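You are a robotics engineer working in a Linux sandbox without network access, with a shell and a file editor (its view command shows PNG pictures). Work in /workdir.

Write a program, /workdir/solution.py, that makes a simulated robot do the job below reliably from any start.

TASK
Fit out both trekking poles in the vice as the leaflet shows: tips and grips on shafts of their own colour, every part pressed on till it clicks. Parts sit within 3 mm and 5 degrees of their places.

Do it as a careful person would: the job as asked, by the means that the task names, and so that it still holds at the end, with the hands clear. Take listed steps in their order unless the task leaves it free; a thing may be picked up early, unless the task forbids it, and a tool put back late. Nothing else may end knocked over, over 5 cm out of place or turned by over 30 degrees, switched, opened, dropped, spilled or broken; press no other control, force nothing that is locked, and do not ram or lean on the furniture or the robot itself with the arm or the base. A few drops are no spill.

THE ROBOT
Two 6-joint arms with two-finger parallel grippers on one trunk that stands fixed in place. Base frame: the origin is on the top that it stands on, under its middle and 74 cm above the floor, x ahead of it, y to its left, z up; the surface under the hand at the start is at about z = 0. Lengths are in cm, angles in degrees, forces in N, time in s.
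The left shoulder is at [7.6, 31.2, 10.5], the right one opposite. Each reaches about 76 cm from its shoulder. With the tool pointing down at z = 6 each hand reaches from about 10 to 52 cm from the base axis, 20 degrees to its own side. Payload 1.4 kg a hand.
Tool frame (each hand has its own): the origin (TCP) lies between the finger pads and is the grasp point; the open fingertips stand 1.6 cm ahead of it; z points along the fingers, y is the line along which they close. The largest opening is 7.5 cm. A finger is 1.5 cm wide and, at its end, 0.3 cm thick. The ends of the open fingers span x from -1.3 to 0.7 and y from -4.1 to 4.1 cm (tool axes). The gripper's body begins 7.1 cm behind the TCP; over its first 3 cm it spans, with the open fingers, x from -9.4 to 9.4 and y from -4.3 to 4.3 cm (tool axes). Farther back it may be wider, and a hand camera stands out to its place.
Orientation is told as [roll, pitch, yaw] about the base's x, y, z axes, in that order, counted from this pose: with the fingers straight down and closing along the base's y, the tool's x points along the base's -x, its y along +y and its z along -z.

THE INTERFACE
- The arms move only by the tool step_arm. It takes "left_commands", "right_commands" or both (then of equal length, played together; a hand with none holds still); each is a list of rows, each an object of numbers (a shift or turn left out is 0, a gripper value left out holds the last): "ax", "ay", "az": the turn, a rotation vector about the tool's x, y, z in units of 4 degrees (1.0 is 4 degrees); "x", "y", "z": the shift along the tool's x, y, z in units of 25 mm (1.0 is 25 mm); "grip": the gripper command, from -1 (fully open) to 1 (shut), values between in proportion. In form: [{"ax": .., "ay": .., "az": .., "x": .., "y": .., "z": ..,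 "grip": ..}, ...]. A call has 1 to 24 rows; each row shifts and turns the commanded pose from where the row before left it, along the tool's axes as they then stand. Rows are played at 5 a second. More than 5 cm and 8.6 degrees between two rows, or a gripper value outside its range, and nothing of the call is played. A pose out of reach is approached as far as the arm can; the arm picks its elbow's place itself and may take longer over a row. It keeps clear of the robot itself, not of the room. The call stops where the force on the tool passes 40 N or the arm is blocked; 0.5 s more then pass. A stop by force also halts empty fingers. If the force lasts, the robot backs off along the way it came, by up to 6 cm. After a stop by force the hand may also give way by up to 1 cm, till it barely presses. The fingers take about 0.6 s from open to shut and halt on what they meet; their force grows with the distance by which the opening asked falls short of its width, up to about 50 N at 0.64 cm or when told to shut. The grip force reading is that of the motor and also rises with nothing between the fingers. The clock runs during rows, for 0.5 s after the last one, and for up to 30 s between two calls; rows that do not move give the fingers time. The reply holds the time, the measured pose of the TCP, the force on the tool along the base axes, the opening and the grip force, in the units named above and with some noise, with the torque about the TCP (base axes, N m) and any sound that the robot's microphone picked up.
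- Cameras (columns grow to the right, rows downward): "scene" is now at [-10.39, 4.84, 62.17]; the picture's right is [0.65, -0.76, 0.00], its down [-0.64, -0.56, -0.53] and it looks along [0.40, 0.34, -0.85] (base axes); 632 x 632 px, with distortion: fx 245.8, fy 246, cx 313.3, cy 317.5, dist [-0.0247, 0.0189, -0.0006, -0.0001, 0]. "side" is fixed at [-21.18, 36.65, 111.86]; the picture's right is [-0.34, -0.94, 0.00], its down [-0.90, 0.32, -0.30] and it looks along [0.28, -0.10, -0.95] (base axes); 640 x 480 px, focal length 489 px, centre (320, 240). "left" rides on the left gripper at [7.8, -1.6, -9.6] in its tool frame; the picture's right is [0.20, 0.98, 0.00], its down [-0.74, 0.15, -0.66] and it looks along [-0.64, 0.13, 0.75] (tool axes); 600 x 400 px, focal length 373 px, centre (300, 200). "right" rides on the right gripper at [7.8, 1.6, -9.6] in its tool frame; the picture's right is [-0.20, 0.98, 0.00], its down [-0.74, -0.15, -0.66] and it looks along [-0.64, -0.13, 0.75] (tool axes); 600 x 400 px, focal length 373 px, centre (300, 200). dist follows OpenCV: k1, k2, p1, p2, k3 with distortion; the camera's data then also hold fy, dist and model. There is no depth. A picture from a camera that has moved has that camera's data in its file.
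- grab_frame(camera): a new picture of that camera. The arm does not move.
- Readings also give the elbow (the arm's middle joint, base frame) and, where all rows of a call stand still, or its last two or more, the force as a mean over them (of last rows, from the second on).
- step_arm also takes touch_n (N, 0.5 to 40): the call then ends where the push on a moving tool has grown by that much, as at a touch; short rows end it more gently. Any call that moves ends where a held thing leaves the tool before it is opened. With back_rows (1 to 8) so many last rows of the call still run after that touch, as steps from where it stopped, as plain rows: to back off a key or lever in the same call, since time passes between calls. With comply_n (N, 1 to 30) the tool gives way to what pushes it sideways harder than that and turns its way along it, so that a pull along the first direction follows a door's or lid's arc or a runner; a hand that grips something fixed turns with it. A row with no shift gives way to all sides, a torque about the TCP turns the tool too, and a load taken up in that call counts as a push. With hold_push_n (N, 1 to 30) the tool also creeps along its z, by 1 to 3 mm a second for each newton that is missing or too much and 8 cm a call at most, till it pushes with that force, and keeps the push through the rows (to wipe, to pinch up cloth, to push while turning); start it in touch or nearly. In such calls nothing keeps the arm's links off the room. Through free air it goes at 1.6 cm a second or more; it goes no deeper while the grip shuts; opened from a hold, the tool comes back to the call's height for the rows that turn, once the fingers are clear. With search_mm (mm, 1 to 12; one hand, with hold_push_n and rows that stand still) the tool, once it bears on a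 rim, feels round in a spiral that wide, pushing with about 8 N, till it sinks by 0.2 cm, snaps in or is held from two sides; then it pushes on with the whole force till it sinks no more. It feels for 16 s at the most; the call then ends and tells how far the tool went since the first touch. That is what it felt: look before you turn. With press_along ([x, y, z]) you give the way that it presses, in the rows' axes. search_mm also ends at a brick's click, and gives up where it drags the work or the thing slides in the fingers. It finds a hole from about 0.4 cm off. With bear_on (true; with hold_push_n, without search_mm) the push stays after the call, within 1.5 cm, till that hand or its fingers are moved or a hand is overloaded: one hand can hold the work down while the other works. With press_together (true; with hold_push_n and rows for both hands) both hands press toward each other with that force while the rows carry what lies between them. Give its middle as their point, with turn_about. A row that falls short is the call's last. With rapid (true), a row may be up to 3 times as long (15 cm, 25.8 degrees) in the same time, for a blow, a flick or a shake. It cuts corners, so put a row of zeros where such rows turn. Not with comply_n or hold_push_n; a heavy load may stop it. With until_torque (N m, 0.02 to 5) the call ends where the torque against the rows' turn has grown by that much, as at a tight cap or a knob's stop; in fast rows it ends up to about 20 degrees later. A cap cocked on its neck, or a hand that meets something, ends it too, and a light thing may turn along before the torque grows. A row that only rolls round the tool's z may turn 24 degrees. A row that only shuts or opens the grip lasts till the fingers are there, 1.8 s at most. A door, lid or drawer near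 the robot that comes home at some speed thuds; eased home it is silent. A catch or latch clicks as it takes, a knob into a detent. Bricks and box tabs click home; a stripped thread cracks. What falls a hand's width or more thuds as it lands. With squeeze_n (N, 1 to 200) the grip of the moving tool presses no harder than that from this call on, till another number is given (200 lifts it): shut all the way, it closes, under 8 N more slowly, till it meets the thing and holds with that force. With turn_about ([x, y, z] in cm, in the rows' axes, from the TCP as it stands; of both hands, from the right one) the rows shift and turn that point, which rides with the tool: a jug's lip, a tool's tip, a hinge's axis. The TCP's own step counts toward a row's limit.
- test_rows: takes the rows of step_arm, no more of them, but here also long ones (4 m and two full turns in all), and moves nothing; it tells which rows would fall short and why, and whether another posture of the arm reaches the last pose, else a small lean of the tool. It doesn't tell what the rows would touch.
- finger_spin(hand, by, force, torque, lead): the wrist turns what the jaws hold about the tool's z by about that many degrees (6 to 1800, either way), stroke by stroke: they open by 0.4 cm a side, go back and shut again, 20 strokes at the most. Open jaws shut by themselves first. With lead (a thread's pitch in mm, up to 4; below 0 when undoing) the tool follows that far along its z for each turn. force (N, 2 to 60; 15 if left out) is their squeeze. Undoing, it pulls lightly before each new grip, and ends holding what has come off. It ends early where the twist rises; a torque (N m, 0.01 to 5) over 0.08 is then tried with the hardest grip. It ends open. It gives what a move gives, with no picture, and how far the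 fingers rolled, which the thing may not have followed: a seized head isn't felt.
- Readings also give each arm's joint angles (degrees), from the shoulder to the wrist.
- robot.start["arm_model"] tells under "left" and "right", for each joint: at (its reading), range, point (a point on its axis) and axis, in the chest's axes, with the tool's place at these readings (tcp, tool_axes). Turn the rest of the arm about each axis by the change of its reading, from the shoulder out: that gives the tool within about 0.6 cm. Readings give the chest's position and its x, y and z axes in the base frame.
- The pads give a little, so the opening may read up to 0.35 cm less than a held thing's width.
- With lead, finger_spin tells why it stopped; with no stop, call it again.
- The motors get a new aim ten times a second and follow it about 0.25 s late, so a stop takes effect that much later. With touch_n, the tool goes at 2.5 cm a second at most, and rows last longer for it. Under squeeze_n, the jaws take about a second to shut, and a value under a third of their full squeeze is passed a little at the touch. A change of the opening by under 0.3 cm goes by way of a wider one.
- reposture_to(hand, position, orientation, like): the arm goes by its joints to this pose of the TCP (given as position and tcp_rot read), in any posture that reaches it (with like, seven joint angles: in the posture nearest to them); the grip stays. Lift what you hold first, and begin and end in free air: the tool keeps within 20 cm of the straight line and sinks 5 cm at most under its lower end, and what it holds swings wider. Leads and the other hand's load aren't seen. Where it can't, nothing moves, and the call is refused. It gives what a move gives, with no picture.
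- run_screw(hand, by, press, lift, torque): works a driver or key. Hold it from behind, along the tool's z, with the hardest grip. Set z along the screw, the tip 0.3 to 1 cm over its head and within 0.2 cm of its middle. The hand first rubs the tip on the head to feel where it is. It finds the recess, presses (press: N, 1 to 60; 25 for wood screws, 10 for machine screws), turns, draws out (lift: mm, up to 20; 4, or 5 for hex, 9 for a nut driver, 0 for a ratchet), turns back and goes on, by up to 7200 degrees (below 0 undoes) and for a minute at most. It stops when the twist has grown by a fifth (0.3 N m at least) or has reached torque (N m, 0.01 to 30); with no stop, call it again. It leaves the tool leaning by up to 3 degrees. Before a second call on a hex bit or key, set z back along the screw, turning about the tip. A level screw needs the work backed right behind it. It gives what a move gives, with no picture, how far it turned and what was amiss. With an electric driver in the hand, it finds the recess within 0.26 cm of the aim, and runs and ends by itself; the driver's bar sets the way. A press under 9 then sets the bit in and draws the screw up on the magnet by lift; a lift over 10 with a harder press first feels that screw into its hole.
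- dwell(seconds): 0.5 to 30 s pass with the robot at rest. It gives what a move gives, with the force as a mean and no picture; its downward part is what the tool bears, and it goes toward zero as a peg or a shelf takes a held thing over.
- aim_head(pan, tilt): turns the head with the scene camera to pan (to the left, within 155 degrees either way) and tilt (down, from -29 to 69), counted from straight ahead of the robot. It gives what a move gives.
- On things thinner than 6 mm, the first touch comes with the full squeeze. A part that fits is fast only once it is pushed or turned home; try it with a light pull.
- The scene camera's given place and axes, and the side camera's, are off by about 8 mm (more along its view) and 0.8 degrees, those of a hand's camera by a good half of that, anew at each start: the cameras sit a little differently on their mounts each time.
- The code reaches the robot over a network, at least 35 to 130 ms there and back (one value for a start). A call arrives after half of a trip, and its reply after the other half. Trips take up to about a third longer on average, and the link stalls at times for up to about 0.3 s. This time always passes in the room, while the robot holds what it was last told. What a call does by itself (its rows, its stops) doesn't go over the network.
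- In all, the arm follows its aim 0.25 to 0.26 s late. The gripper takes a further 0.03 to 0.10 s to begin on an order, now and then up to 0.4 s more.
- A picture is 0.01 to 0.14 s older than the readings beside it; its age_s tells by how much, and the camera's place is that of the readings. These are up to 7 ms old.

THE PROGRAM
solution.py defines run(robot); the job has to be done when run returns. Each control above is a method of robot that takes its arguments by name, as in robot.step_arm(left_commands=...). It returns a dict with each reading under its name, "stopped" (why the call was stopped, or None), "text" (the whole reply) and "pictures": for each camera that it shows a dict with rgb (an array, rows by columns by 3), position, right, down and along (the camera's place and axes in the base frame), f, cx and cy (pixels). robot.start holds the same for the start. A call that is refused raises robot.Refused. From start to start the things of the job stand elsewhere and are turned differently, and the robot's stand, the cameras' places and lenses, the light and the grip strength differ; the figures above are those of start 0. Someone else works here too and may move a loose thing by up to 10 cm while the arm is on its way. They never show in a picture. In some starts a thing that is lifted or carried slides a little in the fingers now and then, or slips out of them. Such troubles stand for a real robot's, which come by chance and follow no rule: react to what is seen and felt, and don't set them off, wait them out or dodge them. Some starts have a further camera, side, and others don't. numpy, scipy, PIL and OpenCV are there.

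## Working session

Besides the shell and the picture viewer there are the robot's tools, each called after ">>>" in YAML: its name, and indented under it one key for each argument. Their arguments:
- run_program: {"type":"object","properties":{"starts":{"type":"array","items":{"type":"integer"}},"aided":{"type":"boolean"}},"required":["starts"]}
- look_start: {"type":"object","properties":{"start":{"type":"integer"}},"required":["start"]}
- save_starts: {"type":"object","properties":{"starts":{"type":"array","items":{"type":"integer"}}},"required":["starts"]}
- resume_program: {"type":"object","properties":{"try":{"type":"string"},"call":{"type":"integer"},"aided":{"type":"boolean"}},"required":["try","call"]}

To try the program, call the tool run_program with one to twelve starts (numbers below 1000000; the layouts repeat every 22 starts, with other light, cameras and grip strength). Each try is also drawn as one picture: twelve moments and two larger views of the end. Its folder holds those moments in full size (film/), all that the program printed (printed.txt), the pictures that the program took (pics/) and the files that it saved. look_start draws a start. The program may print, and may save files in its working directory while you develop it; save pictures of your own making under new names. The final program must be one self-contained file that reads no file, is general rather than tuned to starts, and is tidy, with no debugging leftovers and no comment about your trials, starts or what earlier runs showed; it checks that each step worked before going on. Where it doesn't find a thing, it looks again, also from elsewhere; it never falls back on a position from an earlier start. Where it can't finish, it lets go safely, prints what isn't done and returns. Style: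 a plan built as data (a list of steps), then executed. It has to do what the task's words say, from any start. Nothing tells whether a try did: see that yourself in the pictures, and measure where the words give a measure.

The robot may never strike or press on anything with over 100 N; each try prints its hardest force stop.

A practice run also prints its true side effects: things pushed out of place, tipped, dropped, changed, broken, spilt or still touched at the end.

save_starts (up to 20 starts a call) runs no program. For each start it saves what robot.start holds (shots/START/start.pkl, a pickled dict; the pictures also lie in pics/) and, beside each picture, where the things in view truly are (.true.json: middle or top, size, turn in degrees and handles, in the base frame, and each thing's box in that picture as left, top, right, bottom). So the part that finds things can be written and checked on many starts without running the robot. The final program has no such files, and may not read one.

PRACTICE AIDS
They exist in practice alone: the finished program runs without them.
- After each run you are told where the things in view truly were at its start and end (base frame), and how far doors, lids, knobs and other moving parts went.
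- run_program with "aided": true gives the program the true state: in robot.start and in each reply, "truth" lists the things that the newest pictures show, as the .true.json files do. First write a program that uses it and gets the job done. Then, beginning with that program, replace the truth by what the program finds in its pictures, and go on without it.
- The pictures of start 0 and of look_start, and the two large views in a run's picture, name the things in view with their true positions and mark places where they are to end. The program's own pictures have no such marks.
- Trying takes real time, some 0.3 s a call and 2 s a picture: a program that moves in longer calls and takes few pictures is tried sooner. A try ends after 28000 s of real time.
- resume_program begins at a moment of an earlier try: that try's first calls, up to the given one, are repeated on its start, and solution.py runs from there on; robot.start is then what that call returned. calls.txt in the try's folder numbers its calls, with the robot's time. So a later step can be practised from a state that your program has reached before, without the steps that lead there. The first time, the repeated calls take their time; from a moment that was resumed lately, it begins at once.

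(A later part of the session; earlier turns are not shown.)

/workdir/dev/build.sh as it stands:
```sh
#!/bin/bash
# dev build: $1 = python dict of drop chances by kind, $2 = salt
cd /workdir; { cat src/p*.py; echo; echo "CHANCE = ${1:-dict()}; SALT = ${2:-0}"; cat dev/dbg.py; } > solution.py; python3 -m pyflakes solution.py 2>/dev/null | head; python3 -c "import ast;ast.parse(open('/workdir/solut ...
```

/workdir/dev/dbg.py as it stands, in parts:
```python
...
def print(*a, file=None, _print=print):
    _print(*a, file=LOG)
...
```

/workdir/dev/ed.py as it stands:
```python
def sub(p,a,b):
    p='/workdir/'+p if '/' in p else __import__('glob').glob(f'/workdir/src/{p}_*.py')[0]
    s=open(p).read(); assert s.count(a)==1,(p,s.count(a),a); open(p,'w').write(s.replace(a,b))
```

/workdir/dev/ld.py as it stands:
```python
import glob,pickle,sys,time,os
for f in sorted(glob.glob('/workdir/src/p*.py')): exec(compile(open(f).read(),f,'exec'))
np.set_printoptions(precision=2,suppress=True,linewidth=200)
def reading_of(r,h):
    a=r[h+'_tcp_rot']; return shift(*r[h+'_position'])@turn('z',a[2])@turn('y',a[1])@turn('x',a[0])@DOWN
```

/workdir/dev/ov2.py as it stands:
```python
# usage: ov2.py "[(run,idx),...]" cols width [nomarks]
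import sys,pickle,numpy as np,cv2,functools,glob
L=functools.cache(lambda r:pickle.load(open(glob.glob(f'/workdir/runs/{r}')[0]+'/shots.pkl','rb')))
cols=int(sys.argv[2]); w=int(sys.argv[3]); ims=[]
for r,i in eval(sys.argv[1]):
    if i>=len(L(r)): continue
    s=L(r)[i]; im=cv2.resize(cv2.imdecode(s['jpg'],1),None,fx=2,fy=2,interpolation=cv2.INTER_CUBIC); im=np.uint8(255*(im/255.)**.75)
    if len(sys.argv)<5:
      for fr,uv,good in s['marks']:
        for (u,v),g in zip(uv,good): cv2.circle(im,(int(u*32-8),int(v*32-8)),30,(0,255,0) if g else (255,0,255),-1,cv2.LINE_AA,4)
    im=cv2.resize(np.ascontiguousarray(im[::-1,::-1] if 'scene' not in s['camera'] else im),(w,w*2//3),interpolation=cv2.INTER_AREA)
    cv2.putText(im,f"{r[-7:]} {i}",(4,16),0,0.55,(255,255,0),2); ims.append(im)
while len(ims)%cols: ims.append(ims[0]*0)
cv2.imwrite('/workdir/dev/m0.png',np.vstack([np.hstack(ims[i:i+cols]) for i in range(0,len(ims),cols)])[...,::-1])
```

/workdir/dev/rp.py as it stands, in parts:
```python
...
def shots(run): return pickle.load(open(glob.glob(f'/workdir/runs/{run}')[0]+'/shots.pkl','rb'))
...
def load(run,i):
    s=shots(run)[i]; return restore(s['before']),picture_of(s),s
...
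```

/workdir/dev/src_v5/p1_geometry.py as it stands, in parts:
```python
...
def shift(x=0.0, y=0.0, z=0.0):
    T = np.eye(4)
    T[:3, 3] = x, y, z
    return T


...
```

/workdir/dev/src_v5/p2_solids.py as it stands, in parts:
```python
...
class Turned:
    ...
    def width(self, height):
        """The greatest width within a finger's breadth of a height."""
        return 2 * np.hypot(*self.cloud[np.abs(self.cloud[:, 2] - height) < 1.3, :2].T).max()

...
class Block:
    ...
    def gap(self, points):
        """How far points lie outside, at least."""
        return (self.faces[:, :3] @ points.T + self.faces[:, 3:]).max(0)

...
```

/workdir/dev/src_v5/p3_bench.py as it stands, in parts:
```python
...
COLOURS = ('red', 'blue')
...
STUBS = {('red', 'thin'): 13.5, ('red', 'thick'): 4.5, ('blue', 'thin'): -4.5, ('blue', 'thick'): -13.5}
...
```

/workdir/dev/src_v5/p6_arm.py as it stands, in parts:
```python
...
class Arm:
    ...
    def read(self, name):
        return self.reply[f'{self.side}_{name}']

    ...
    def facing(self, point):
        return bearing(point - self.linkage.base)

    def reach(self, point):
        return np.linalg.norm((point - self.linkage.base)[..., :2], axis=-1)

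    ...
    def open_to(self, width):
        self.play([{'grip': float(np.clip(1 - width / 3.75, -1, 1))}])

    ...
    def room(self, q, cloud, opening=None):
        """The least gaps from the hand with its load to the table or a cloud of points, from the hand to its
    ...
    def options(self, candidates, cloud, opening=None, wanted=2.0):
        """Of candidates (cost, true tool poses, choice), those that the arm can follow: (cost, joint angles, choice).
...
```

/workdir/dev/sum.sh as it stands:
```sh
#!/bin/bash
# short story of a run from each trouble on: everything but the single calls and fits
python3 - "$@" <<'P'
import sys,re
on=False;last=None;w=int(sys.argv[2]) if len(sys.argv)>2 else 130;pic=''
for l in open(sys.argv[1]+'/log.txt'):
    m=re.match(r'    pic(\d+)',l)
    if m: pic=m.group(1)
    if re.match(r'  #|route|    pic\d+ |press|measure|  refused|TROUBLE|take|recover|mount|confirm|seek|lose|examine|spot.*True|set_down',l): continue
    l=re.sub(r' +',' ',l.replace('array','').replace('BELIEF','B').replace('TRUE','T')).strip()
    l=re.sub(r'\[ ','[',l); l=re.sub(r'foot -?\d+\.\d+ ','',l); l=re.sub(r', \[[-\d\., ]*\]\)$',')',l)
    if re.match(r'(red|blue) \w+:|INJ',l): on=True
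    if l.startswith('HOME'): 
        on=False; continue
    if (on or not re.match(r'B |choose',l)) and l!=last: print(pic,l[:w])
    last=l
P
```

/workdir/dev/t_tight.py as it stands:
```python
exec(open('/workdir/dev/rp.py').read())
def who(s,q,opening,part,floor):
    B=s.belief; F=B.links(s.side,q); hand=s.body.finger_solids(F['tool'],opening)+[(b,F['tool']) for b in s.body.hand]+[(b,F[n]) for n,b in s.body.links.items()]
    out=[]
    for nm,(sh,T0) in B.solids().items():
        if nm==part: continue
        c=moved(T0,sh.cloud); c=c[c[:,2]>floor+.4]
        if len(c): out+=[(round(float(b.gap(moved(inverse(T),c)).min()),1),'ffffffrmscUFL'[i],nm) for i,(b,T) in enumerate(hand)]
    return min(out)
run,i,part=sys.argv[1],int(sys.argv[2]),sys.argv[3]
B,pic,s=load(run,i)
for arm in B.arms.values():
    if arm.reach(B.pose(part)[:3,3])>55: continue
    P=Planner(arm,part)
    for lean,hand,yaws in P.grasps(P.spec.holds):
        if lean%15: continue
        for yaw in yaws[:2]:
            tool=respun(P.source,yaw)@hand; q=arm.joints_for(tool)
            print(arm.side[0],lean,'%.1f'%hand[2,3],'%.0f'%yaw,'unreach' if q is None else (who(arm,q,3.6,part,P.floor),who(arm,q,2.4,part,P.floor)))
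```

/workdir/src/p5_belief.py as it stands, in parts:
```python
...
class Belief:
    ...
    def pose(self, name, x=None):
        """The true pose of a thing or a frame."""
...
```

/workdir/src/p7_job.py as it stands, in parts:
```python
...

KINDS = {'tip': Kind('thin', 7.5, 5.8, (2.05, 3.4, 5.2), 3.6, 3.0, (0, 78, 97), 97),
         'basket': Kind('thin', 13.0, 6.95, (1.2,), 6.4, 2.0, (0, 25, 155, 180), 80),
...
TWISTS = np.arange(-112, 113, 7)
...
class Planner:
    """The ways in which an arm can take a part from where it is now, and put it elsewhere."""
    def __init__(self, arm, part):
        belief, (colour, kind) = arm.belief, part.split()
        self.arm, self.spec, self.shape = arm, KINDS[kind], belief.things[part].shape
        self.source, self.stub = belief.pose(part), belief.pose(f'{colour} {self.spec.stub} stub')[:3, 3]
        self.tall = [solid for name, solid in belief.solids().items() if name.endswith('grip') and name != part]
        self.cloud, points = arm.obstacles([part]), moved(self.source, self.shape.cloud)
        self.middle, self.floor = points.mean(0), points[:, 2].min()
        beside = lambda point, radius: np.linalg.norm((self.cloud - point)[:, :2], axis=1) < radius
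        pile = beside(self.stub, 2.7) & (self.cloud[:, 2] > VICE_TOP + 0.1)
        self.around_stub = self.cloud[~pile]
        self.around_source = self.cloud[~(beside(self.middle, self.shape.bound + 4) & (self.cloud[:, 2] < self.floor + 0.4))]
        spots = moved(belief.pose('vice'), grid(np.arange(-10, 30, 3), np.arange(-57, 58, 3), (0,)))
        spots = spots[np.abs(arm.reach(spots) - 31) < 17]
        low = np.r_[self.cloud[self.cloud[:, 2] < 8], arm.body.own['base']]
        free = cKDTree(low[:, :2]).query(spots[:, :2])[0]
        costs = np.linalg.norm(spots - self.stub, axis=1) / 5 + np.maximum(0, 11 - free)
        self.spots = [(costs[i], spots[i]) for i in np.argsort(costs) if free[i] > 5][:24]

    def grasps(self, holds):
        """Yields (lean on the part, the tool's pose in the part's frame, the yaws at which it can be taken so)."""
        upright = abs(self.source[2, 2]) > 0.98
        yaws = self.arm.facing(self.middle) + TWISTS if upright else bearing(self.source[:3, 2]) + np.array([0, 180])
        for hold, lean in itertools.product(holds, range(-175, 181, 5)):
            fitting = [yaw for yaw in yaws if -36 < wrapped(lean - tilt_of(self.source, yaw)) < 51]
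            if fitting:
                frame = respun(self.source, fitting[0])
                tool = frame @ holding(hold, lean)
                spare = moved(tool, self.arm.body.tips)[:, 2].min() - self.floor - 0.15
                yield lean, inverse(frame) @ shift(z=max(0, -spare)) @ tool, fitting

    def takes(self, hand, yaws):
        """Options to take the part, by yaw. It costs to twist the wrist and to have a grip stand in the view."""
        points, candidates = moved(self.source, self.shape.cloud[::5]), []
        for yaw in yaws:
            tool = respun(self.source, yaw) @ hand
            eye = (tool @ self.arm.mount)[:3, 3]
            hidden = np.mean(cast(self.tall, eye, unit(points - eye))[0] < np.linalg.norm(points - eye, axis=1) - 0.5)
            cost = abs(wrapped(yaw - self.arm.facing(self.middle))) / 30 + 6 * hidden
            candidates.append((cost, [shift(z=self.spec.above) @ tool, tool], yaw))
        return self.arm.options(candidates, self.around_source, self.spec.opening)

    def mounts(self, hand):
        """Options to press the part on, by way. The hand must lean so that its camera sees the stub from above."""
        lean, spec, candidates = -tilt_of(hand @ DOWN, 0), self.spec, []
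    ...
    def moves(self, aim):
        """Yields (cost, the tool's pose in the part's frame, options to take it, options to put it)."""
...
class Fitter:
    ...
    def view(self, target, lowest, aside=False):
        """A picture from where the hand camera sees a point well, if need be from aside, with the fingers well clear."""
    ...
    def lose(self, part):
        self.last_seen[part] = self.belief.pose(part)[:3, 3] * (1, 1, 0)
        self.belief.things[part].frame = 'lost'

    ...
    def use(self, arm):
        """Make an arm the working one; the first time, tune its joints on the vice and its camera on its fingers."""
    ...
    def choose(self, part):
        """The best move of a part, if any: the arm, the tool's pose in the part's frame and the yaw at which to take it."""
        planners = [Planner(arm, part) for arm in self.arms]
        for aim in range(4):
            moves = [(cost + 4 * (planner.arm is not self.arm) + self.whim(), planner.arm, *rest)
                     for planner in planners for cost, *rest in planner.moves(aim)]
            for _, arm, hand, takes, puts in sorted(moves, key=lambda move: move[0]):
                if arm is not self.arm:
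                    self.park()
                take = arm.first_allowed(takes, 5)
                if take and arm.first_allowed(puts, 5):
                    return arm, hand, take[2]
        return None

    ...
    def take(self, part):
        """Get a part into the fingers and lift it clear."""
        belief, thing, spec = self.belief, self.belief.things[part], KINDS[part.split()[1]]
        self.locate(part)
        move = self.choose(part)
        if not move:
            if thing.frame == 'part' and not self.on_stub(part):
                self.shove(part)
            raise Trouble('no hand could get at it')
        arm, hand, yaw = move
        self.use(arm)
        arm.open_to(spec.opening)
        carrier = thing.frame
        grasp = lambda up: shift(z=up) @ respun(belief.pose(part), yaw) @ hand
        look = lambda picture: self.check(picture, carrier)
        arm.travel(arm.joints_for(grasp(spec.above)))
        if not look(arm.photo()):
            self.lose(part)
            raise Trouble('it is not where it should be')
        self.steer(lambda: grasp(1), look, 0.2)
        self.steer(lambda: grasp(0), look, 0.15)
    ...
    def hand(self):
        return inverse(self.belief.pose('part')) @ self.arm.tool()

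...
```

```bash
cd /workdir; export OMP_NUM_THREADS=1; grep -n -A6 "def width" src/p2_solids.py; python3 - <<'E'
exec(open('dev/ed.py').read())
sub('p7','''        """Options to take the part, by yaw. It costs to twist the wrist and to have a grip stand in the view."""
''','''        """Options to take the part, by yaw and opening.

        It costs to twist the wrist, to have a grip stand in the view, and to open the fingers less for a part that lies in a gap.
        """
''')
sub('p7',"""            candidates.append((cost, [shift(z=self.spec.above) @ tool, tool], yaw))
        return self.arm.options(candidates, self.around_source, self.spec.opening)
""","""            candidates.append((cost, [shift(z=self.spec.above) @ tool, tool], yaw))
        openings = [(0, self.spec.opening)] + [(8, self.shape.width(hand[2, 3]) + 1)] * (not self.upright)
        return heapq.merge(*(self.arm.options([(cost + more, poses, (yaw, opening)) for cost, poses, yaw in candidates], self.around_source, opening)
                             for more, opening in openings), key=lambda option: option[0])
""")
sub('p7',"""        upright = abs(self.source[2, 2]) > 0.98
        yaws = self.arm.facing(self.middle) + TWISTS if upright else""","""        yaws = self.arm.facing(self.middle) + TWISTS if self.upright else""")
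sub('p7',"""        self.middle, self.floor = points.mean(0), points[:, 2].min()
""","""        self.middle, self.floor, self.upright = points.mean(0), points[:, 2].min(), abs(self.source[2, 2]) > 0.98
""")
sub('p7',"the tool's pose in the part's frame and the yaw at which to take it.","the tool's pose in the part's frame, and the yaw and the opening for taking it.")
sub('p7',"return arm, hand, take[2]","return arm, hand, *take[2]")
sub('p7',"""        arm, hand, yaw = move
        self.use(arm)
        arm.open_to(spec.opening)""","""        arm, hand, yaw, opening = move
        self.use(arm)
        arm.open_to(opening)""")
sub('p7',"""            arm.open_to(spec.opening)
            self.lose(part)""","""            arm.open_to(opening)
            self.lose(part)""")
E
cat > dev/t_tight2.py <<'E'
exec(open('/workdir/dev/rp.py').read())
for run,i,part in (('019_start15',34,'blue tip'),('018_start25',41,'blue tip'),('018_start25',48,'blue tip'),('018_start25',61,'blue tip'),('019_start20',31,'red tip')):
    B,pic,s=load(run,i); print(run,i,end=' ')
    for arm in B.arms.values():
        if arm.reach(B.pose(part)[:3,3])>55: continue
        P=Planner(arm,part)
        for aim in range(4):
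            m=sorted(P.moves(aim),key=lambda m:m[0])
            if m: t=next(m[0][2]); print(arm.side,aim,'cost %.0f'%m[0][0],'hold %.1f'%m[0][1][2,3],np.array(t[2]),arm.room(t[1][1],P.around_source,t[2][1]),end=' | '); break
    print()
E
python3 dev/t_tight2.py
```

```text
35:    def width(self, height):
36-        """The greatest width within a finger's breadth of a height."""
37-        return 2 * np.hypot(*self.cloud[np.abs(self.cloud[:, 2] - height) < 1.3, :2].T).max()
38-
39-    def hit(self, eye, rays):
40-        """Distance, paint and normal where rays from the eye first meet the solid."""
41-        (r0, z0), (dr, dz) = self.knots[:-1].T, np.diff(self.knots, axis=0).T
019_start15 34 right 2 cost 45 hold 5.2 [-59.35   2.04] [0.42 5.   4.15] | 
018_start25 41 
018_start25 48 
018_start25 61 right 2 cost 32 hold 5.1 [-69.06   2.04] [0.9 5.  4.1] | 
019_start20 31 
```

```bash
cd /workdir; export OMP_NUM_THREADS=1; python3 dev/t_tight.py 018_start25 41 "blue tip" | grep -v unreach | cut -c1-110; python3 dev/t_tight.py 019_start20 31 "red tip" | grep -v unreach| cut -c1-110; python3 dev/ov2.py "[('018_start25',40),('018_start25',41),('019_start20',30),('019_start15',34)]" 2 500 nomarks
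```

```text
r 75 2.0 -75 ((-0.3, 'f', 'blue foot'), (-0.4, 'f', 'blue foot'))
r 90 1.8 -75 ((-0.3, 'f', 'blue foot'), (-0.4, 'f', 'blue foot'))
r 105 1.6 -75 ((-0.3, 'f', 'blue foot'), (-0.3, 'f', 'blue foot'))
r 120 1.4 -75 ((-0.3, 'f', 'blue foot'), (-0.4, 'f', 'blue foot'))
r 135 1.2 -75 ((-0.2, 'f', 'blue foot'), (-0.2, 'f', 'blue foot'))
r 75 3.4 -75 ((-0.2, 'f', 'blue foot'), (-0.2, 'f', 'blue foot'))
r 90 3.1 -75 ((-0.3, 'f', 'blue foot'), (-0.3, 'f', 'blue foot'))
r 105 2.9 -75 ((-0.3, 'f', 'blue foot'), (-0.3, 'f', 'blue foot'))
r 120 2.7 -75 ((-0.2, 'f', 'blue foot'), (-0.3, 'f', 'blue foot'))
r 135 2.5 -75 ((-0.4, 'f', 'blue foot'), (-0.3, 'f', 'blue foot'))
r 75 5.2 -75 ((-0.2, 'f', 'blue basket'), (-0.1, 'f', 'blue basket'))
r 90 4.9 -75 ((-0.2, 'f', 'blue basket'), (-0.1, 'f', 'blue basket'))
r 105 4.7 -75 ((-0.2, 'f', 'blue basket'), (-0.1, 'f', 'blue basket'))
r 120 4.5 -75 ((-0.2, 'f', 'blue basket'), (-0.3, 'f', 'blue foot'))
r 135 4.3 -75 ((-0.2, 'f', 'blue basket'), (-0.4, 'f', 'blue foot'))
l -105 2.1 344 ((-2.3, 'm', 'red grip'), (-2.3, 'm', 'red grip'))
l -90 2.3 344 ((-1.8, 'r', 'red grip'), (-1.8, 'r', 'red grip'))
l -75 2.5 344 ((0.2, 'f', 'red cap'), (0.2, 'f', 'red cap'))
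l -60 2.7 344 ((0.1, 'f', 'red cap'), (0.1, 'f', 'red cap'))
l -45 2.9 344 ((0.1, 'f', 'red cap'), (-0.0, 'f', 'red cap'))
l -105 3.4 344 ((-1.8, 'r', 'red grip'), (-1.8, 'r', 'red grip'))
l -90 3.7 344 ((-0.7, 'r', 'red grip'), (-0.7, 'r', 'red grip'))
l -75 3.9 344 ((-0.1, 'f', 'red cap'), (-0.1, 'f', 'red cap'))
l -60 4.1 344 ((-0.2, 'f', 'red cap'), (-0.1, 'f', 'red cap'))
l -45 4.2 344 ((-0.2, 'f', 'red cap'), (-0.2, 'f', 'red cap'))
l 60 3.6 164 ((-0.2, 'f', 'red cap'), (-0.2, 'f', 'red cap'))
l -105 5.2 344 ((-0.8, 'r', 'red grip'), (-0.8, 'r', 'red grip'))
l -90 5.4 344 ((0.1, 'f', 'red cap'), (-0.1, 'f', 'red cap'))
l -75 5.7 344 ((0.1, 'f', 'red cap'), (-0.1, 'f', 'red cap'))
l -60 5.9 344 ((0.0, 'f', 'red cap'), (-0.2, 'f', 'red cap'))
l -45 6.0 344 ((0.0, 'f', 'red cap'), (-0.2, 'f', 'red cap'))
l 60 5.4 164 ((0.1, 'f', 'red cap'), (-0.2, 'f', 'red cap'))
r -105 2.1 344 ((-2.3, 'm', 'red grip'), (-2.3, 'm', 'red grip'))
r -90 2.3 344 ((-1.8, 'r', 'red grip'), (-1.8, 'r', 'red grip'))
r -75 2.5 344 ((0.2, 'f', 'red cap'), (0.2, 'f', 'red cap'))
r -60 2.7 344 ((0.1, 'f', 'red cap'), (0.1, 'f', 'red cap'))
r -45 2.9 344 ((0.1, 'f', 'red cap'), (-0.0, 'f', 'red cap'))
r 60 2.3 164 ((-0.3, 'f', 'red cap'), (0.0, 'f', 'red cap'))
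r 75 2.0 164 ((0.1, 'f', 'red cap'), (0.1, 'f', 'red cap'))
r 90 1.8 164 ((-1.0, 'c', 'red grip'), (-1.0, 'c', 'red grip'))
r 105 1.6 164 ((-0.3, 's', 'red grip'), (-0.3, 's', 'red grip'))
r 120 1.4 164 ((-0.3, 's', 'red grip'), (-0.3, 's', 'red grip'))
r -105 3.4 344 ((-1.8, 'r', 'red grip'), (-1.8, 'r', 'red grip'))
r -90 3.7 344 ((-0.7, 'r', 'red grip'), (-0.7, 'r', 'red grip'))
r -75 3.9 344 ((-0.1, 'f', 'red cap'), (-0.1, 'f', 'red cap'))
r -60 4.1 344 ((-0.2, 'f', 'red cap'), (-0.1, 'f', 'red cap'))
r -45 4.2 344 ((-0.2, 'f', 'red cap'), (-0.2, 'f', 'red cap'))
r 60 3.6 164 ((-0.2, 'f', 'red cap'), (-0.2, 'f', 'red cap'))
r 75 3.4 164 ((-0.1, 'f', 'red cap'), (-0.2, 'f', 'red cap'))
r 90 3.1 164 ((-0.8, 'c', 'red grip'), (-0.8, 'c', 'red grip'))
r 105 2.9 164 ((-0.6, 'c', 'red grip'), (-0.6, 'c', 'red grip'))
r 120 2.7 164 ((-0.4, 's', 'red grip'), (-0.4, 's', 'red grip'))
r -105 5.2 344 ((-0.8, 'r', 'red grip'), (-0.8, 'r', 'red grip'))
r -90 5.4 344 ((0.1, 'f', 'red cap'), (-0.1, 'f', 'red cap'))
r -75 5.7 344 ((0.1, 'f', 'red cap'), (-0.1, 'f', 'red cap'))
r -60 5.9 344 ((0.0, 'f', 'red cap'), (-0.2, 'f', 'red cap'))
r -45 6.0 344 ((0.0, 'f', 'red cap'), (-0.2, 'f', 'red cap'))
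r 60 5.4 164 ((0.1, 'f', 'red cap'), (-0.2, 'f', 'red cap'))
r 75 5.2 164 ((0.1, 'f', 'red cap'), (-0.1, 'f', 'red cap'))
r 90 4.9 164 ((-0.1, 'c', 'red grip'), (-0.1, 'c', 'red grip'))
r 105 4.7 164 ((-0.8, 'c', 'red grip'), (-0.8, 'c', 'red grip'))
r 120 4.5 164 ((-0.8, 'c', 'red grip'), (-0.8, 'c', 'red grip'))
```

View /workdir/dev/m0.png

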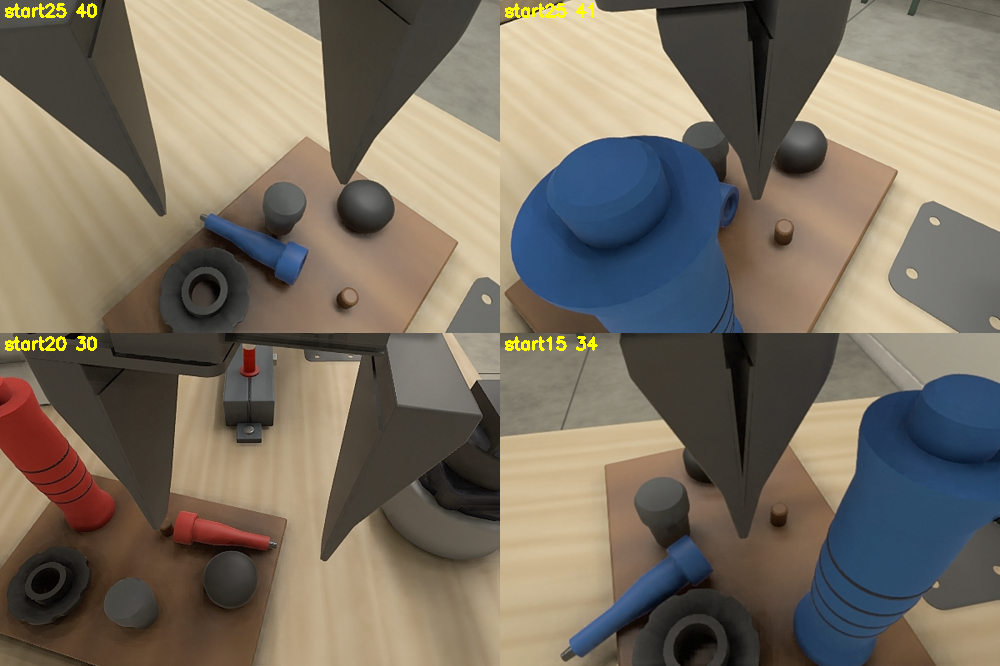

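```bash
cd /workdir; export OMP_NUM_THREADS=1; sed -i 's/(2.05, 3.4, 5.2), 3.6/(2.05, 3.4, 5.2, 6.2), 3.6/' src/p7_job.py; python3 dev/t_tight2.py; dev/build.sh
```

```text
019_start15 34 right 2 cost 34 hold 6.2 [-59.35   3.6 ] [0.54 5.   4.14] | 
018_start25 41 right 2 cost 49 hold 6.1 [-74.84   2.01] [0.28 5.   4.02] | 
018_start25 48 right 2 cost 50 hold 5.8 [-69.16   2.04] [0.25 5.   4.07] | 
018_start25 61 right 2 cost 28 hold 6.1 [-69.06   3.6 ] [0.75 5.   4.19] | 
019_start20 31 
```

>>> run_program:
  starts: [20,15,14,25]
  aided: true

```text
start 20: the program ran to its end; ended at 1001 s after 651 calls; force stops 0; side effects: none; picture: runs/020_start20/film.png
truly, at the start (base frame, cm): red pole tip middle [21.9, 3.3, 4.6], turned -105.0 degrees; mud basket middle [28.7, 7.7, 1.8], turned -105.0 degrees; rubber foot middle [22.5, 9.3, 2.8], turned -105.0 degrees; red pole grip middle [28.2, 1.6, 7.0], turned -105.0 degrees; grip cap middle [16.9, 7.2, 2.0], turned -105.0 degrees; blue pole tip middle [2.4, -53.8, 4.6], turned -87.0 degrees; mud basket middle [8.2, -59.5, 1.8], turned -87.0 degrees; rubber foot middle [1.7, -59.8, 2.8], turned -87.0 degrees; blue pole grip middle [8.9, -53.4, 7.0], turned -87.0 degrees; grip cap middle [-3.3, -56.5, 2.0], turned -87.0 degrees; leaflet middle [39.9, -33.2, 13.3], turned -82.0 degrees; left peg board middle [23.6, 5.9, 1.3], turned -105.0 degrees; right peg board middle [3.6, -56.7, 1.3], turned -87.0 degrees
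truly, at the end (base frame, cm): red pole tip middle [16.1, -13.5, 9.5], turned 171.0 degrees; mud basket middle [16.0, -13.5, 7.9], turned -85.0 degrees; rubber foot middle [16.1, -13.4, 12.5], turned -108.0 degrees; red pole grip middle [16.0, -22.5, 10.5], turned -130.0 degrees; grip cap middle [16.0, -22.5, 16.5], turned -141.0 degrees; blue pole tip middle [16.0, -31.5, 9.4], turned 89.0 degrees; mud basket middle [16.0, -31.5, 7.8], turned -22.0 degrees; rubber foot middle [16.0, -31.5, 12.4], turned -38.0 degrees; blue pole grip middle [16.0, -40.5, 10.5], turned -50.0 degrees; grip cap middle [16.0, -40.5, 16.5], turned -38.0 degrees; leaflet middle [39.9, -33.2, 13.3], turned -82.0 degrees; left peg board middle [23.6, 5.9, 1.3], turned -105.0 degrees; right peg board middle [3.5, -56.7, 1.3], turned -87.0 degrees

start 15: the program ran to its end; ended at 837 s after 523 calls; force stops 0; side effects: none; picture: runs/020_start15/film.png
truly, at the start (base frame, cm): red pole tip middle [21.7, 13.8, 4.6], turned -98.0 degrees; mud basket middle [28.0, 19.0, 1.8], turned -98.0 degrees; rubber foot middle [21.5, 19.9, 2.8], turned -98.0 degrees; red pole grip middle [28.1, 13.0, 7.0], turned -98.0 degrees; grip cap middle [16.3, 17.1, 2.0], turned -98.0 degrees; blue pole tip middle [3.1, -46.5, 4.6], turned -81.0 degrees; mud basket middle [9.4, -51.5, 1.8], turned -81.0 degrees; rubber foot middle [3.0, -52.5, 2.8], turned -81.0 degrees; blue pole grip middle [9.5, -45.5, 7.0], turned -81.0 degrees; grip cap middle [-2.3, -49.8, 2.0], turned -81.0 degrees; leaflet middle [39.0, -28.0, 13.3], turned -81.0 degrees; left peg board middle [23.1, 16.7, 1.3], turned -98.0 degrees; right peg board middle [4.5, -49.3, 1.3], turned -81.0 degrees
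truly, at the end (base frame, cm): red pole tip middle [16.0, -3.5, 9.4], turned -21.0 degrees; mud basket middle [16.0, -3.5, 7.8], turned 145.0 degrees; rubber foot middle [16.1, -3.4, 12.4], turned -94.0 degrees; red pole grip middle [16.0, -12.5, 10.5], turned -101.0 degrees; grip cap middle [16.0, -12.5, 16.5], turned -102.0 degrees; blue pole tip middle [16.1, -21.5, 9.4], turned -124.0 degrees; mud basket middle [16.0, -21.5, 7.8], turned 4.0 degrees; rubber foot middle [16.2, -21.5, 12.4], turned 29.0 degrees; blue pole grip middle [16.0, -30.5, 10.5], turned -7.0 degrees; grip cap middle [16.0, -30.5, 16.5], turned -14.0 degrees; leaflet middle [39.0, -28.0, 13.3], turned -81.0 degrees; left peg board middle [23.1, 16.7, 1.3], turned -98.0 degrees; right peg board middle [4.5, -49.3, 1.3], turned -81.0 degrees

start 14: the program ran to its end; ended at 625 s after 402 calls; force stops 0; side effects: none; picture: runs/020_start14/film.png
truly, at the start (base frame, cm): red pole tip middle [17.6, 0.1, 4.6], turned -72.0 degrees; mud basket middle [21.0, 7.5, 1.8], turned -72.0 degrees; rubber foot middle [14.8, 5.5, 2.8], turned -72.0 degrees; red pole grip middle [23.8, 2.1, 7.0], turned -72.0 degrees; grip cap middle [11.3, 0.7, 2.0], turned -72.0 degrees; blue pole tip middle [3.4, -54.4, 4.6], turned -94.0 degrees; mud basket middle [8.4, -60.9, 1.8], turned -94.0 degrees; rubber foot middle [1.9, -60.4, 2.8], turned -94.0 degrees; blue pole grip middle [9.9, -54.9, 7.0], turned -94.0 degrees; grip cap middle [-2.6, -56.5, 2.0], turned -94.0 degrees; leaflet middle [42.3, -37.6, 13.3], turned -106.0 degrees; left peg board middle [17.6, 3.2, 1.3], turned -72.0 degrees; right peg board middle [4.2, -57.5, 1.3], turned -94.0 degrees
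truly, at the end (base frame, cm): red pole tip middle [16.1, -13.4, 9.4], turned 171.0 degrees; mud basket middle [16.0, -13.5, 7.8], turned -89.0 degrees; rubber foot middle [16.1, -13.4, 12.4], turned -89.0 degrees; red pole grip middle [16.0, -22.5, 10.5], turned -97.0 degrees; grip cap middle [16.0, -22.5, 16.5], turned -111.0 degrees; blue pole tip middle [16.0, -31.5, 9.4], turned 7.0 degrees; mud basket middle [16.0, -31.5, 7.8], turned -11.0 degrees; rubber foot middle [16.0, -31.6, 12.4], turned -27.0 degrees; blue pole grip middle [16.0, -40.5, 10.5], turned -59.0 degrees; grip cap middle [16.0, -40.5, 16.5], turned -40.0 degrees; leaflet middle [42.3, -37.6, 13.3], turned -106.0 degrees; left peg board middle [17.6, 3.2, 1.3], turned -72.0 degrees; right peg board middle [4.0, -57.5, 1.3], turned -94.0 degrees

start 25: the program ran to its end; ended at 636 s after 431 calls; force stops 0; side effects: none; picture: runs/020_start25/film.png
truly, at the start (base frame, cm): red pole tip middle [18.3, 13.1, 4.6], turned -83.0 degrees; mud basket middle [23.1, 19.7, 1.8], turned -83.0 degrees; rubber foot middle [16.6, 18.9, 2.8], turned -83.0 degrees; red pole grip middle [24.8, 13.8, 7.0], turned -83.0 degrees; grip cap middle [12.3, 14.9, 2.0], turned -83.0 degrees; blue pole tip middle [10.8, -45.4, 4.6], turned -89.0 degrees; mud basket middle [16.5, -51.2, 1.8], turned -89.0 degrees; rubber foot middle [10.0, -51.4, 2.8], turned -89.0 degrees; blue pole grip middle [17.3, -45.2, 7.0], turned -89.0 degrees; grip cap middle [5.1, -48.0, 2.0], turned -89.0 degrees; leaflet middle [39.8, -29.0, 13.3], turned -107.0 degrees; left peg board middle [19.0, 16.2, 1.3], turned -83.0 degrees; right peg board middle [11.9, -48.3, 1.3], turned -89.0 degrees
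truly, at the end (base frame, cm): red pole tip middle [16.1, -3.5, 9.4], turned -26.0 degrees; mud basket middle [16.0, -3.5, 7.8], turned 142.0 degrees; rubber foot middle [16.1, -3.5, 12.4], turned -91.0 degrees; red pole grip middle [16.0, -12.5, 10.5], turned -69.0 degrees; grip cap middle [16.0, -12.5, 16.5], turned -105.0 degrees; blue pole tip middle [16.1, -21.5, 9.5], turned 79.0 degrees; mud basket middle [16.0, -21.5, 7.9], turned 4.0 degrees; rubber foot middle [16.1, -21.4, 12.5], turned 26.0 degrees; blue pole grip middle [16.0, -30.5, 10.5], turned -65.0 degrees; grip cap middle [16.0, -30.5, 16.5], turned 30.0 degrees; leaflet middle [39.8, -29.0, 13.3], turned -107.0 degrees; left peg board middle [19.0, 16.2, 1.3], turned -84.0 degrees; right peg board middle [11.9, -48.3, 1.3], turned -89.0 degrees
```

```bash
cd /workdir; export OMP_NUM_THREADS=1; for s in 20 15 14 25; do echo "== $s"; dev/sum.sh runs/020_start$s 130 | grep -vE "^[0-9]+ (B (red|blue) (basket|grip|cap)|choose (red|blue) (basket|grip|cap))" | head -42; done; ls runs/020_start20; cat runs/020_start20/printed.txt | head
```

```text
== 20
 DROPS {}
21 blue tip: it has slipped out of the fingers
21 blue tip: the arm was stopped: stopped in row 2 (right hand): the held thing left the tool; the commanded pose is now the measured
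22 next [2.67 -45.84 -0. ] 0
24 patches [([2.92, -49.74, 1. ])]
25 B blue tip [2.93 -48.27 4.46] tilt 3.3 T ([3.0, -48.9, 3.6], 0)
25 choose blue tip right lean -0 hold 2.9 twist -21
30 B blue tip [3. -48.67 6.63] tilt 0.5 T ([3.0, -48.9, 6.4], 0)
32 B blue tip [15.88 -31.08 9.35] tilt 0.2 T ([16.0, -31.5, 9.4], 1)
46 blue basket: it is not where it should be
47 next [9.31 -66.98 0. ] 0
49 patches [([17.48, -95.69, 0. ])]
49 next [17.48 -95.69 0. ] 1
51 patches [([13.23, -95.21, 0. ]), ([28.23, -95.13, 0. ])]
51 next [13.23 -95.21 0. ] 1
53 patches [([11.48, -95.47, -0. ]), ([23.23, -95.16, -0. ])]
53 next [13.23 -95.21 0. ] 2
55 patches [([12.48, -95.22, 0. ])]
55 overview
56 patches [([-2.02, -95.54, 0. ])]
56 next [17.48 -95.69 0. ] 2
58 patches [([16.48, -95.44, 0. ])]
58 next [-2.02 -95.54 0. ] 1
60 patches [([10.48, -95.23, 0. ]), ([0.98, -95.53, 0. ])]
60 next [0.98 -95.53 0. ] 2
62 patches [([5.23, -95.25, 0. ])]
62 next [5.23 -95.25 0. ] 1
64 patches [([5.48, -95.5 , 0. ]), ([16.98, -95.19, 0. ])]
64 next [5.23 -95.25 0. ] 2
66 patches [([6.98, -95.25, -0. ])]
66 next [23.23 -95.16 -0. ] 1
68 patches [([17.23, -95.19, 0. ])]
68 next [23.23 -95.16 -0. ] 2
70 patches [([21.48, -95.42, 0. ])]
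70 next [28.23 -95.13 0. ] 1
72 patches [([21.98, -95.41, 0. ])]
72 next [28.23 -95.13 0. ] 2
74 patches [([22.23, -95.16, 0. ])]
74 next [17.76 -57.18 -0. ] 0
76 patches []
76 next [3.7 -44.26 0. ] 0
78 patches [([6.8 , -58.92, 1. ])]
== 15
 DROPS {}
26 blue tip: it has slipped out of the fingers
26 next [22.91 -24.09 -0. ] 0
28 patches [([25.43, -31.84, 0. ])]
28 next [25.43 -31.84 0. ] 1
30 patches [([25.07, -32.08, 0. ])]
31 B blue tip [26.23 -32.66 0.77] tilt 96.8 T ([25.8, -32.4, 0.8], 96)
31 choose blue tip right lean 110 hold 1.5 twist -15
36 B blue tip [26.11 -32.59 3.66] tilt 96.5 T ([25.6, -32.3, 3.7], 96)
38 B blue tip [24. -62.31 0.76] tilt 96.9 T ([23.9, -62.4, 0.8], 96)
39 B blue tip [24.07 -62.49 0.65] tilt 98.3 T ([23.9, -62.4, 0.8], 96)
39 choose blue tip right lean 65 hold 6.3 twist -99
43 B blue tip [24.27 -62.59 3.7 ] tilt 95.5 T ([24.0, -62.4, 3.7], 98)
45 B blue tip [24.18 -59.09 3.48] tilt 0.1 T ([24.2, -58.7, 3.6], 0)
46 B blue tip [24.3 -58.97 3.47] tilt 0.8 T ([24.2, -58.7, 3.6], 0)
46 choose blue tip right lean -5 hold 3.0 twist -0
50 B blue tip [24.09 -58.92 6.36] tilt 1.3 T ([24.1, -58.7, 6.4], 1)
53 B blue tip [16.25 -21.49 9.41] tilt 0.3 T ([16.0, -21.5, 9.4], 0)
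76 choose red foot right lean 20 hold 3.1 twist -7
87 B red foot [21.81 19.8 5.82] tilt 1.0 T ([21.5, 19.8, 5.8], 0)
91 B red foot [16.25 -3.41 12.3 ] tilt 0.7 T ([16.1, -3.4, 12.4], 1)
92 choose blue foot right lean 15 hold 3.1 twist 28
98 B blue foot [3. -52.92 5.59] tilt 0.6 T ([3.0, -52.7, 5.6], 0)
101 B blue foot [16.32 -21.5 12.4 ] tilt 0.4 T ([16.2, -21.5, 12.4], 2)
132 blue cap: it is not where it should be
133 next [-8.99 -51.45 0. ] 0
135 patches [([2.25, -52.35, 1. ])]
135 next [2.25 -52.35 1. ] 1
137 patches [([2.18, -52.35, 1. ])]
146 Both poles are fitted out.
146 real time 960.7833137512207
== 14
 DROPS {}
81 red cap: it is not where it should be
82 next [7.18 -5.99 -0. ] 0
84 patches [([18.53, 3.92, 1. ])]
84 next [18.53 3.92 1. ] 1
86 patches [([18.77, 3.56, 1. ])]
105 Both poles are fitted out.
105 real time 717.5059132575989
== 25
 DROPS {}
122 Both poles are fitted out.
122 real time 793.4018845558167
calls.txt
film
film.png
log.txt
pics
printed.txt
shots.pkl
solution.py
```

```bash
cd /workdir; export OMP_NUM_THREADS=1; cat > dev/t_final.py <<'E'
exec(open('/workdir/dev/rp.py').read())
LAY=pickle.load(open('/workdir/dev/layouts.pkl','rb'))
rows={}
for d in sorted(glob.glob('/workdir/runs/0[12]*')):
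    run=os.path.basename(d)
    if run<sys.argv[1] or not os.path.exists(d+'/shots.pkl'): continue
    n=int(run.split('start')[1]); S=pickle.load(open(d+'/shots.pkl','rb')); vy=LAY[n%22]['vice'][1]; last={}
    for s in S:
        for t in s['truth'] or ():
            c=np.array(t['centre'])
            for (col,size),y in STUBS.items():
                if np.hypot(c[0]-16,c[1]-vy-y)<1 and 'tilt' in t and c[2]>7: last[col,t['name'].split()[-1]]=(np.hypot(c[0]-16,c[1]-vy-y),c[2],t['tilt'],run)
    for (col,k),v in last.items(): rows.setdefault(k,[]).append(v)
for k,v in rows.items():
    a=np.array([x[:3] for x in v]); print(k,len(v),'off',np.round(np.sort(a[:,0])[-6:],2),'z',np.unique(a[:,1]),'tilt',np.unique(a[:,2],return_counts=True))
E
python3 dev/t_final.py 012; python3 -c "
import pickle
S=pickle.load(open('/workdir/runs/020_start15/shots.pkl','rb'))
for t in S[-1]['truth']: print(t)"
```

```text
tip 76 off [0.14 0.14 0.14 0.22 0.22 0.36] z [ 9.4  9.5  9.8 12.5 12.6 12.7] tilt (array([0., 1., 2.]), array([10, 50, 16]))
basket 67 off [0. 0. 0. 0. 0. 0.] z [7.8 7.9] tilt (array([0., 1., 2.]), array([ 6, 47, 14]))
foot 61 off [0.22 0.22 0.22 0.22 0.28 0.28] z [12.4 12.5] tilt (array([0., 1., 2.]), array([ 6, 42, 13]))
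grip 57 off [0.  0.  0.  0.  0.  0.1] z [10.5 10.6] tilt (array([0.]), array([57]))
cap 54 off [0.  0.  0.  0.  0.  0.2] z [16.5 17.6] tilt (array([  0., 157.]), array([53,  1]))
{'name': 'red pole tip', 'centre': [16.0, -3.5, 9.4], 'size': [2.3, 2.2, 7.2], 'yaw': -21.0, 'tilt': 1, 'foot_top_z': [5.8, 13.0]}
{'name': 'mud basket', 'centre': [16.0, -3.5, 7.8], 'size': [5.1, 4.8, 1.6], 'yaw': 145.0, 'tilt': 1, 'foot_top_z': [6.9, 8.7]}
{'name': 'rubber foot', 'centre': [16.1, -3.4, 12.4], 'size': [2.6, 2.6, 3.6], 'yaw': -94.0, 'tilt': 1, 'foot_top_z': [10.6, 14.2]}
{'name': 'red pole grip', 'centre': [16.0, -12.5, 10.5], 'size': [3.7, 3.5, 11.9], 'yaw': -101.0, 'tilt': 0, 'foot_top_z': [4.5, 16.4]}
{'name': 'grip cap', 'centre': [16.0, -12.5, 16.5], 'size': [3.6, 3.6, 2.0], 'yaw': -102.0, 'tilt': 0, 'foot_top_z': [15.5, 17.5]}
{'name': 'blue pole tip', 'centre': [16.1, -21.5, 9.4], 'size': [2.3, 2.2, 7.2], 'yaw': -124.0, 'tilt': 2, 'foot_top_z': [5.8, 13.1]}
{'name': 'mud basket', 'centre': [16.0, -21.5, 7.8], 'size': [5.1, 4.8, 1.6], 'yaw': 4.0, 'tilt': 2, 'foot_top_z': [7.0, 8.7]}
{'name': 'rubber foot', 'centre': [16.2, -21.5, 12.4], 'size': [2.6, 2.6, 3.6], 'yaw': 29.0, 'tilt': 2, 'foot_top_z': [10.6, 14.3]}
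{'name': 'blue pole grip', 'centre': [16.0, -30.5, 10.5], 'size': [3.7, 3.5, 11.9], 'yaw': -7.0, 'tilt': 0, 'foot_top_z': [4.5, 16.4]}
{'name': 'grip cap', 'centre': [16.0, -30.5, 16.5], 'size': [3.6, 3.6, 2.0], 'yaw': -14.0, 'tilt': 0, 'foot_top_z': [15.5, 17.5]}
{'name': 'leaflet', 'centre': [39.0, -28.0, 13.3], 'size': [42.0, 19.3, 26.5], 'yaw': -81.0, 'tilt': 0, 'foot_top_z': [0.0, 26.5]}
{'name': 'left peg board', 'centre': [23.1, 16.7, 1.3], 'size': [13.0, 19.0, 2.6], 'yaw': -98.0, 'tilt': 0, 'foot_top_z': [0.0, 2.6]}
{'name': 'right peg board', 'centre': [4.5, -49.3, 1.3], 'size': [13.0, 19.0, 2.6], 'yaw': -81.0, 'tilt': 0, 'foot_top_z': [0.0, 2.6]}
```

```bash
cd /workdir; export OMP_NUM_THREADS=1; cat > dev/t_tilt.py <<'E'
exec(open('/workdir/dev/rp.py').read())
LAY=pickle.load(open('/workdir/dev/layouts.pkl','rb'))
for d in sorted(glob.glob('/workdir/runs/0[12]*')):
    run=os.path.basename(d)
    if run<sys.argv[1] or not os.path.exists(d+'/shots.pkl'): continue
    n=int(run.split('start')[1]); S=pickle.load(open(d+'/shots.pkl','rb')); vy=LAY[n%22]['vice'][1]
    for col in COLOURS:
        y=vy+STUBS[col,'thin']; seq=[]
        for s in S:
            th=s['before']['things']; stage=''.join(k[0] for k in('tip','basket','foot') if th[f'{col} {k}'][0]=='vice')
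            if not stage: continue
            T={t['name'].split()[-1]:t for t in s['truth'] or () if np.hypot(t['centre'][0]-16,t['centre'][1]-y)<1 and t['centre'][2]>7}
            if 'tip' not in T: continue
            c=T['tip']['centre']; x=f"{stage}:{10*(c[0]-16):.0f},{10*(c[1]-y):.0f}/{T['tip']['tilt']}"
            if stage=='tbf' and 'foot' in T: c=T['foot']['centre']; x+=f" F{10*(c[0]-16):.0f},{10*(c[1]-y):.0f}/{T['foot']['tilt']}"
            if not seq or seq[-1]!=x: seq.append(x)
        print(run,col[0],' > '.join(seq).replace('-0','0')[:170])
E
python3 dev/t_tilt.py 018
```

```text
018_start25 r t:0,0/0 > tb:0,0/0 > tbf:0,0/0 > tbf:0,0/1 F0,0/1
018_start25 b tb:1,-1/2 > tbf:1,-1/2 F1,-1/2
018_start30 r 
018_start30 b 
018_start44 r t:0,0/1 > tb:1,0/1 > tbf:0,0/1 F1,0/1
018_start44 b t:0,0/0 > tb:0,0/1 > tbf:0,0/1 F0,1/1
018_start49 r t:0,0/1 > tb:0,0/1 > tbf:0,0/1 F0,1/1
018_start49 b t:0,0/1 > t:0,0/0 > t:1,0/2 > tb:0,0/1
019_start15 r t:1,0/1 > tb:1,0/1 > tbf:1,-1/2 F1,-1/2
019_start15 b t:0,0/1 > tb:0,0/1 > tbf:1,0/2 F2,1/2
019_start20 r 
019_start20 b 
019_start25 r t:0,0/1 > tb:0,0/1 > tbf:0,0/1 F1,1/1
019_start25 b t:0,0/1 > tb:0,0/1 > tbf:1,0/1 F1,0/1
019_start49 r t:-1,0/3 > tb:0,1/2 > tbf:0,0/1 F0,0/1
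019_start49 b t:0,0/1 > tb:0,0/0 > tbf:0,0/0 F0,0/0
020_start14 r t:0,0/1 > tb:0,0/1 > tbf:1,1/2 F1,1/2
020_start14 b t:0,0/1 > tb:0,0/1 > tbf:0,0/1 F0,-1/1
020_start15 r t:0,0/1 > tb:0,0/1 > tbf:0,0/1 F1,1/1
020_start15 b t:0,0/0 > tb:0,0/1 > tbf:1,0/2 F2,0/2
020_start20 r t:0,0/1 > tb:0,1/1 > tbf:1,0/1 F1,1/1
020_start20 b t:0,0/1 > tb:0,0/1 > tb:0,0/0 > tbf:0,0/0 F0,0/0
020_start25 r t:1,0/2 > tb:1,0/1 > tbf:1,0/1 F1,0/1
020_start25 b t:0,0/1 > tb:1,0/1 > tbf:1,0/1 F1,1/1
```

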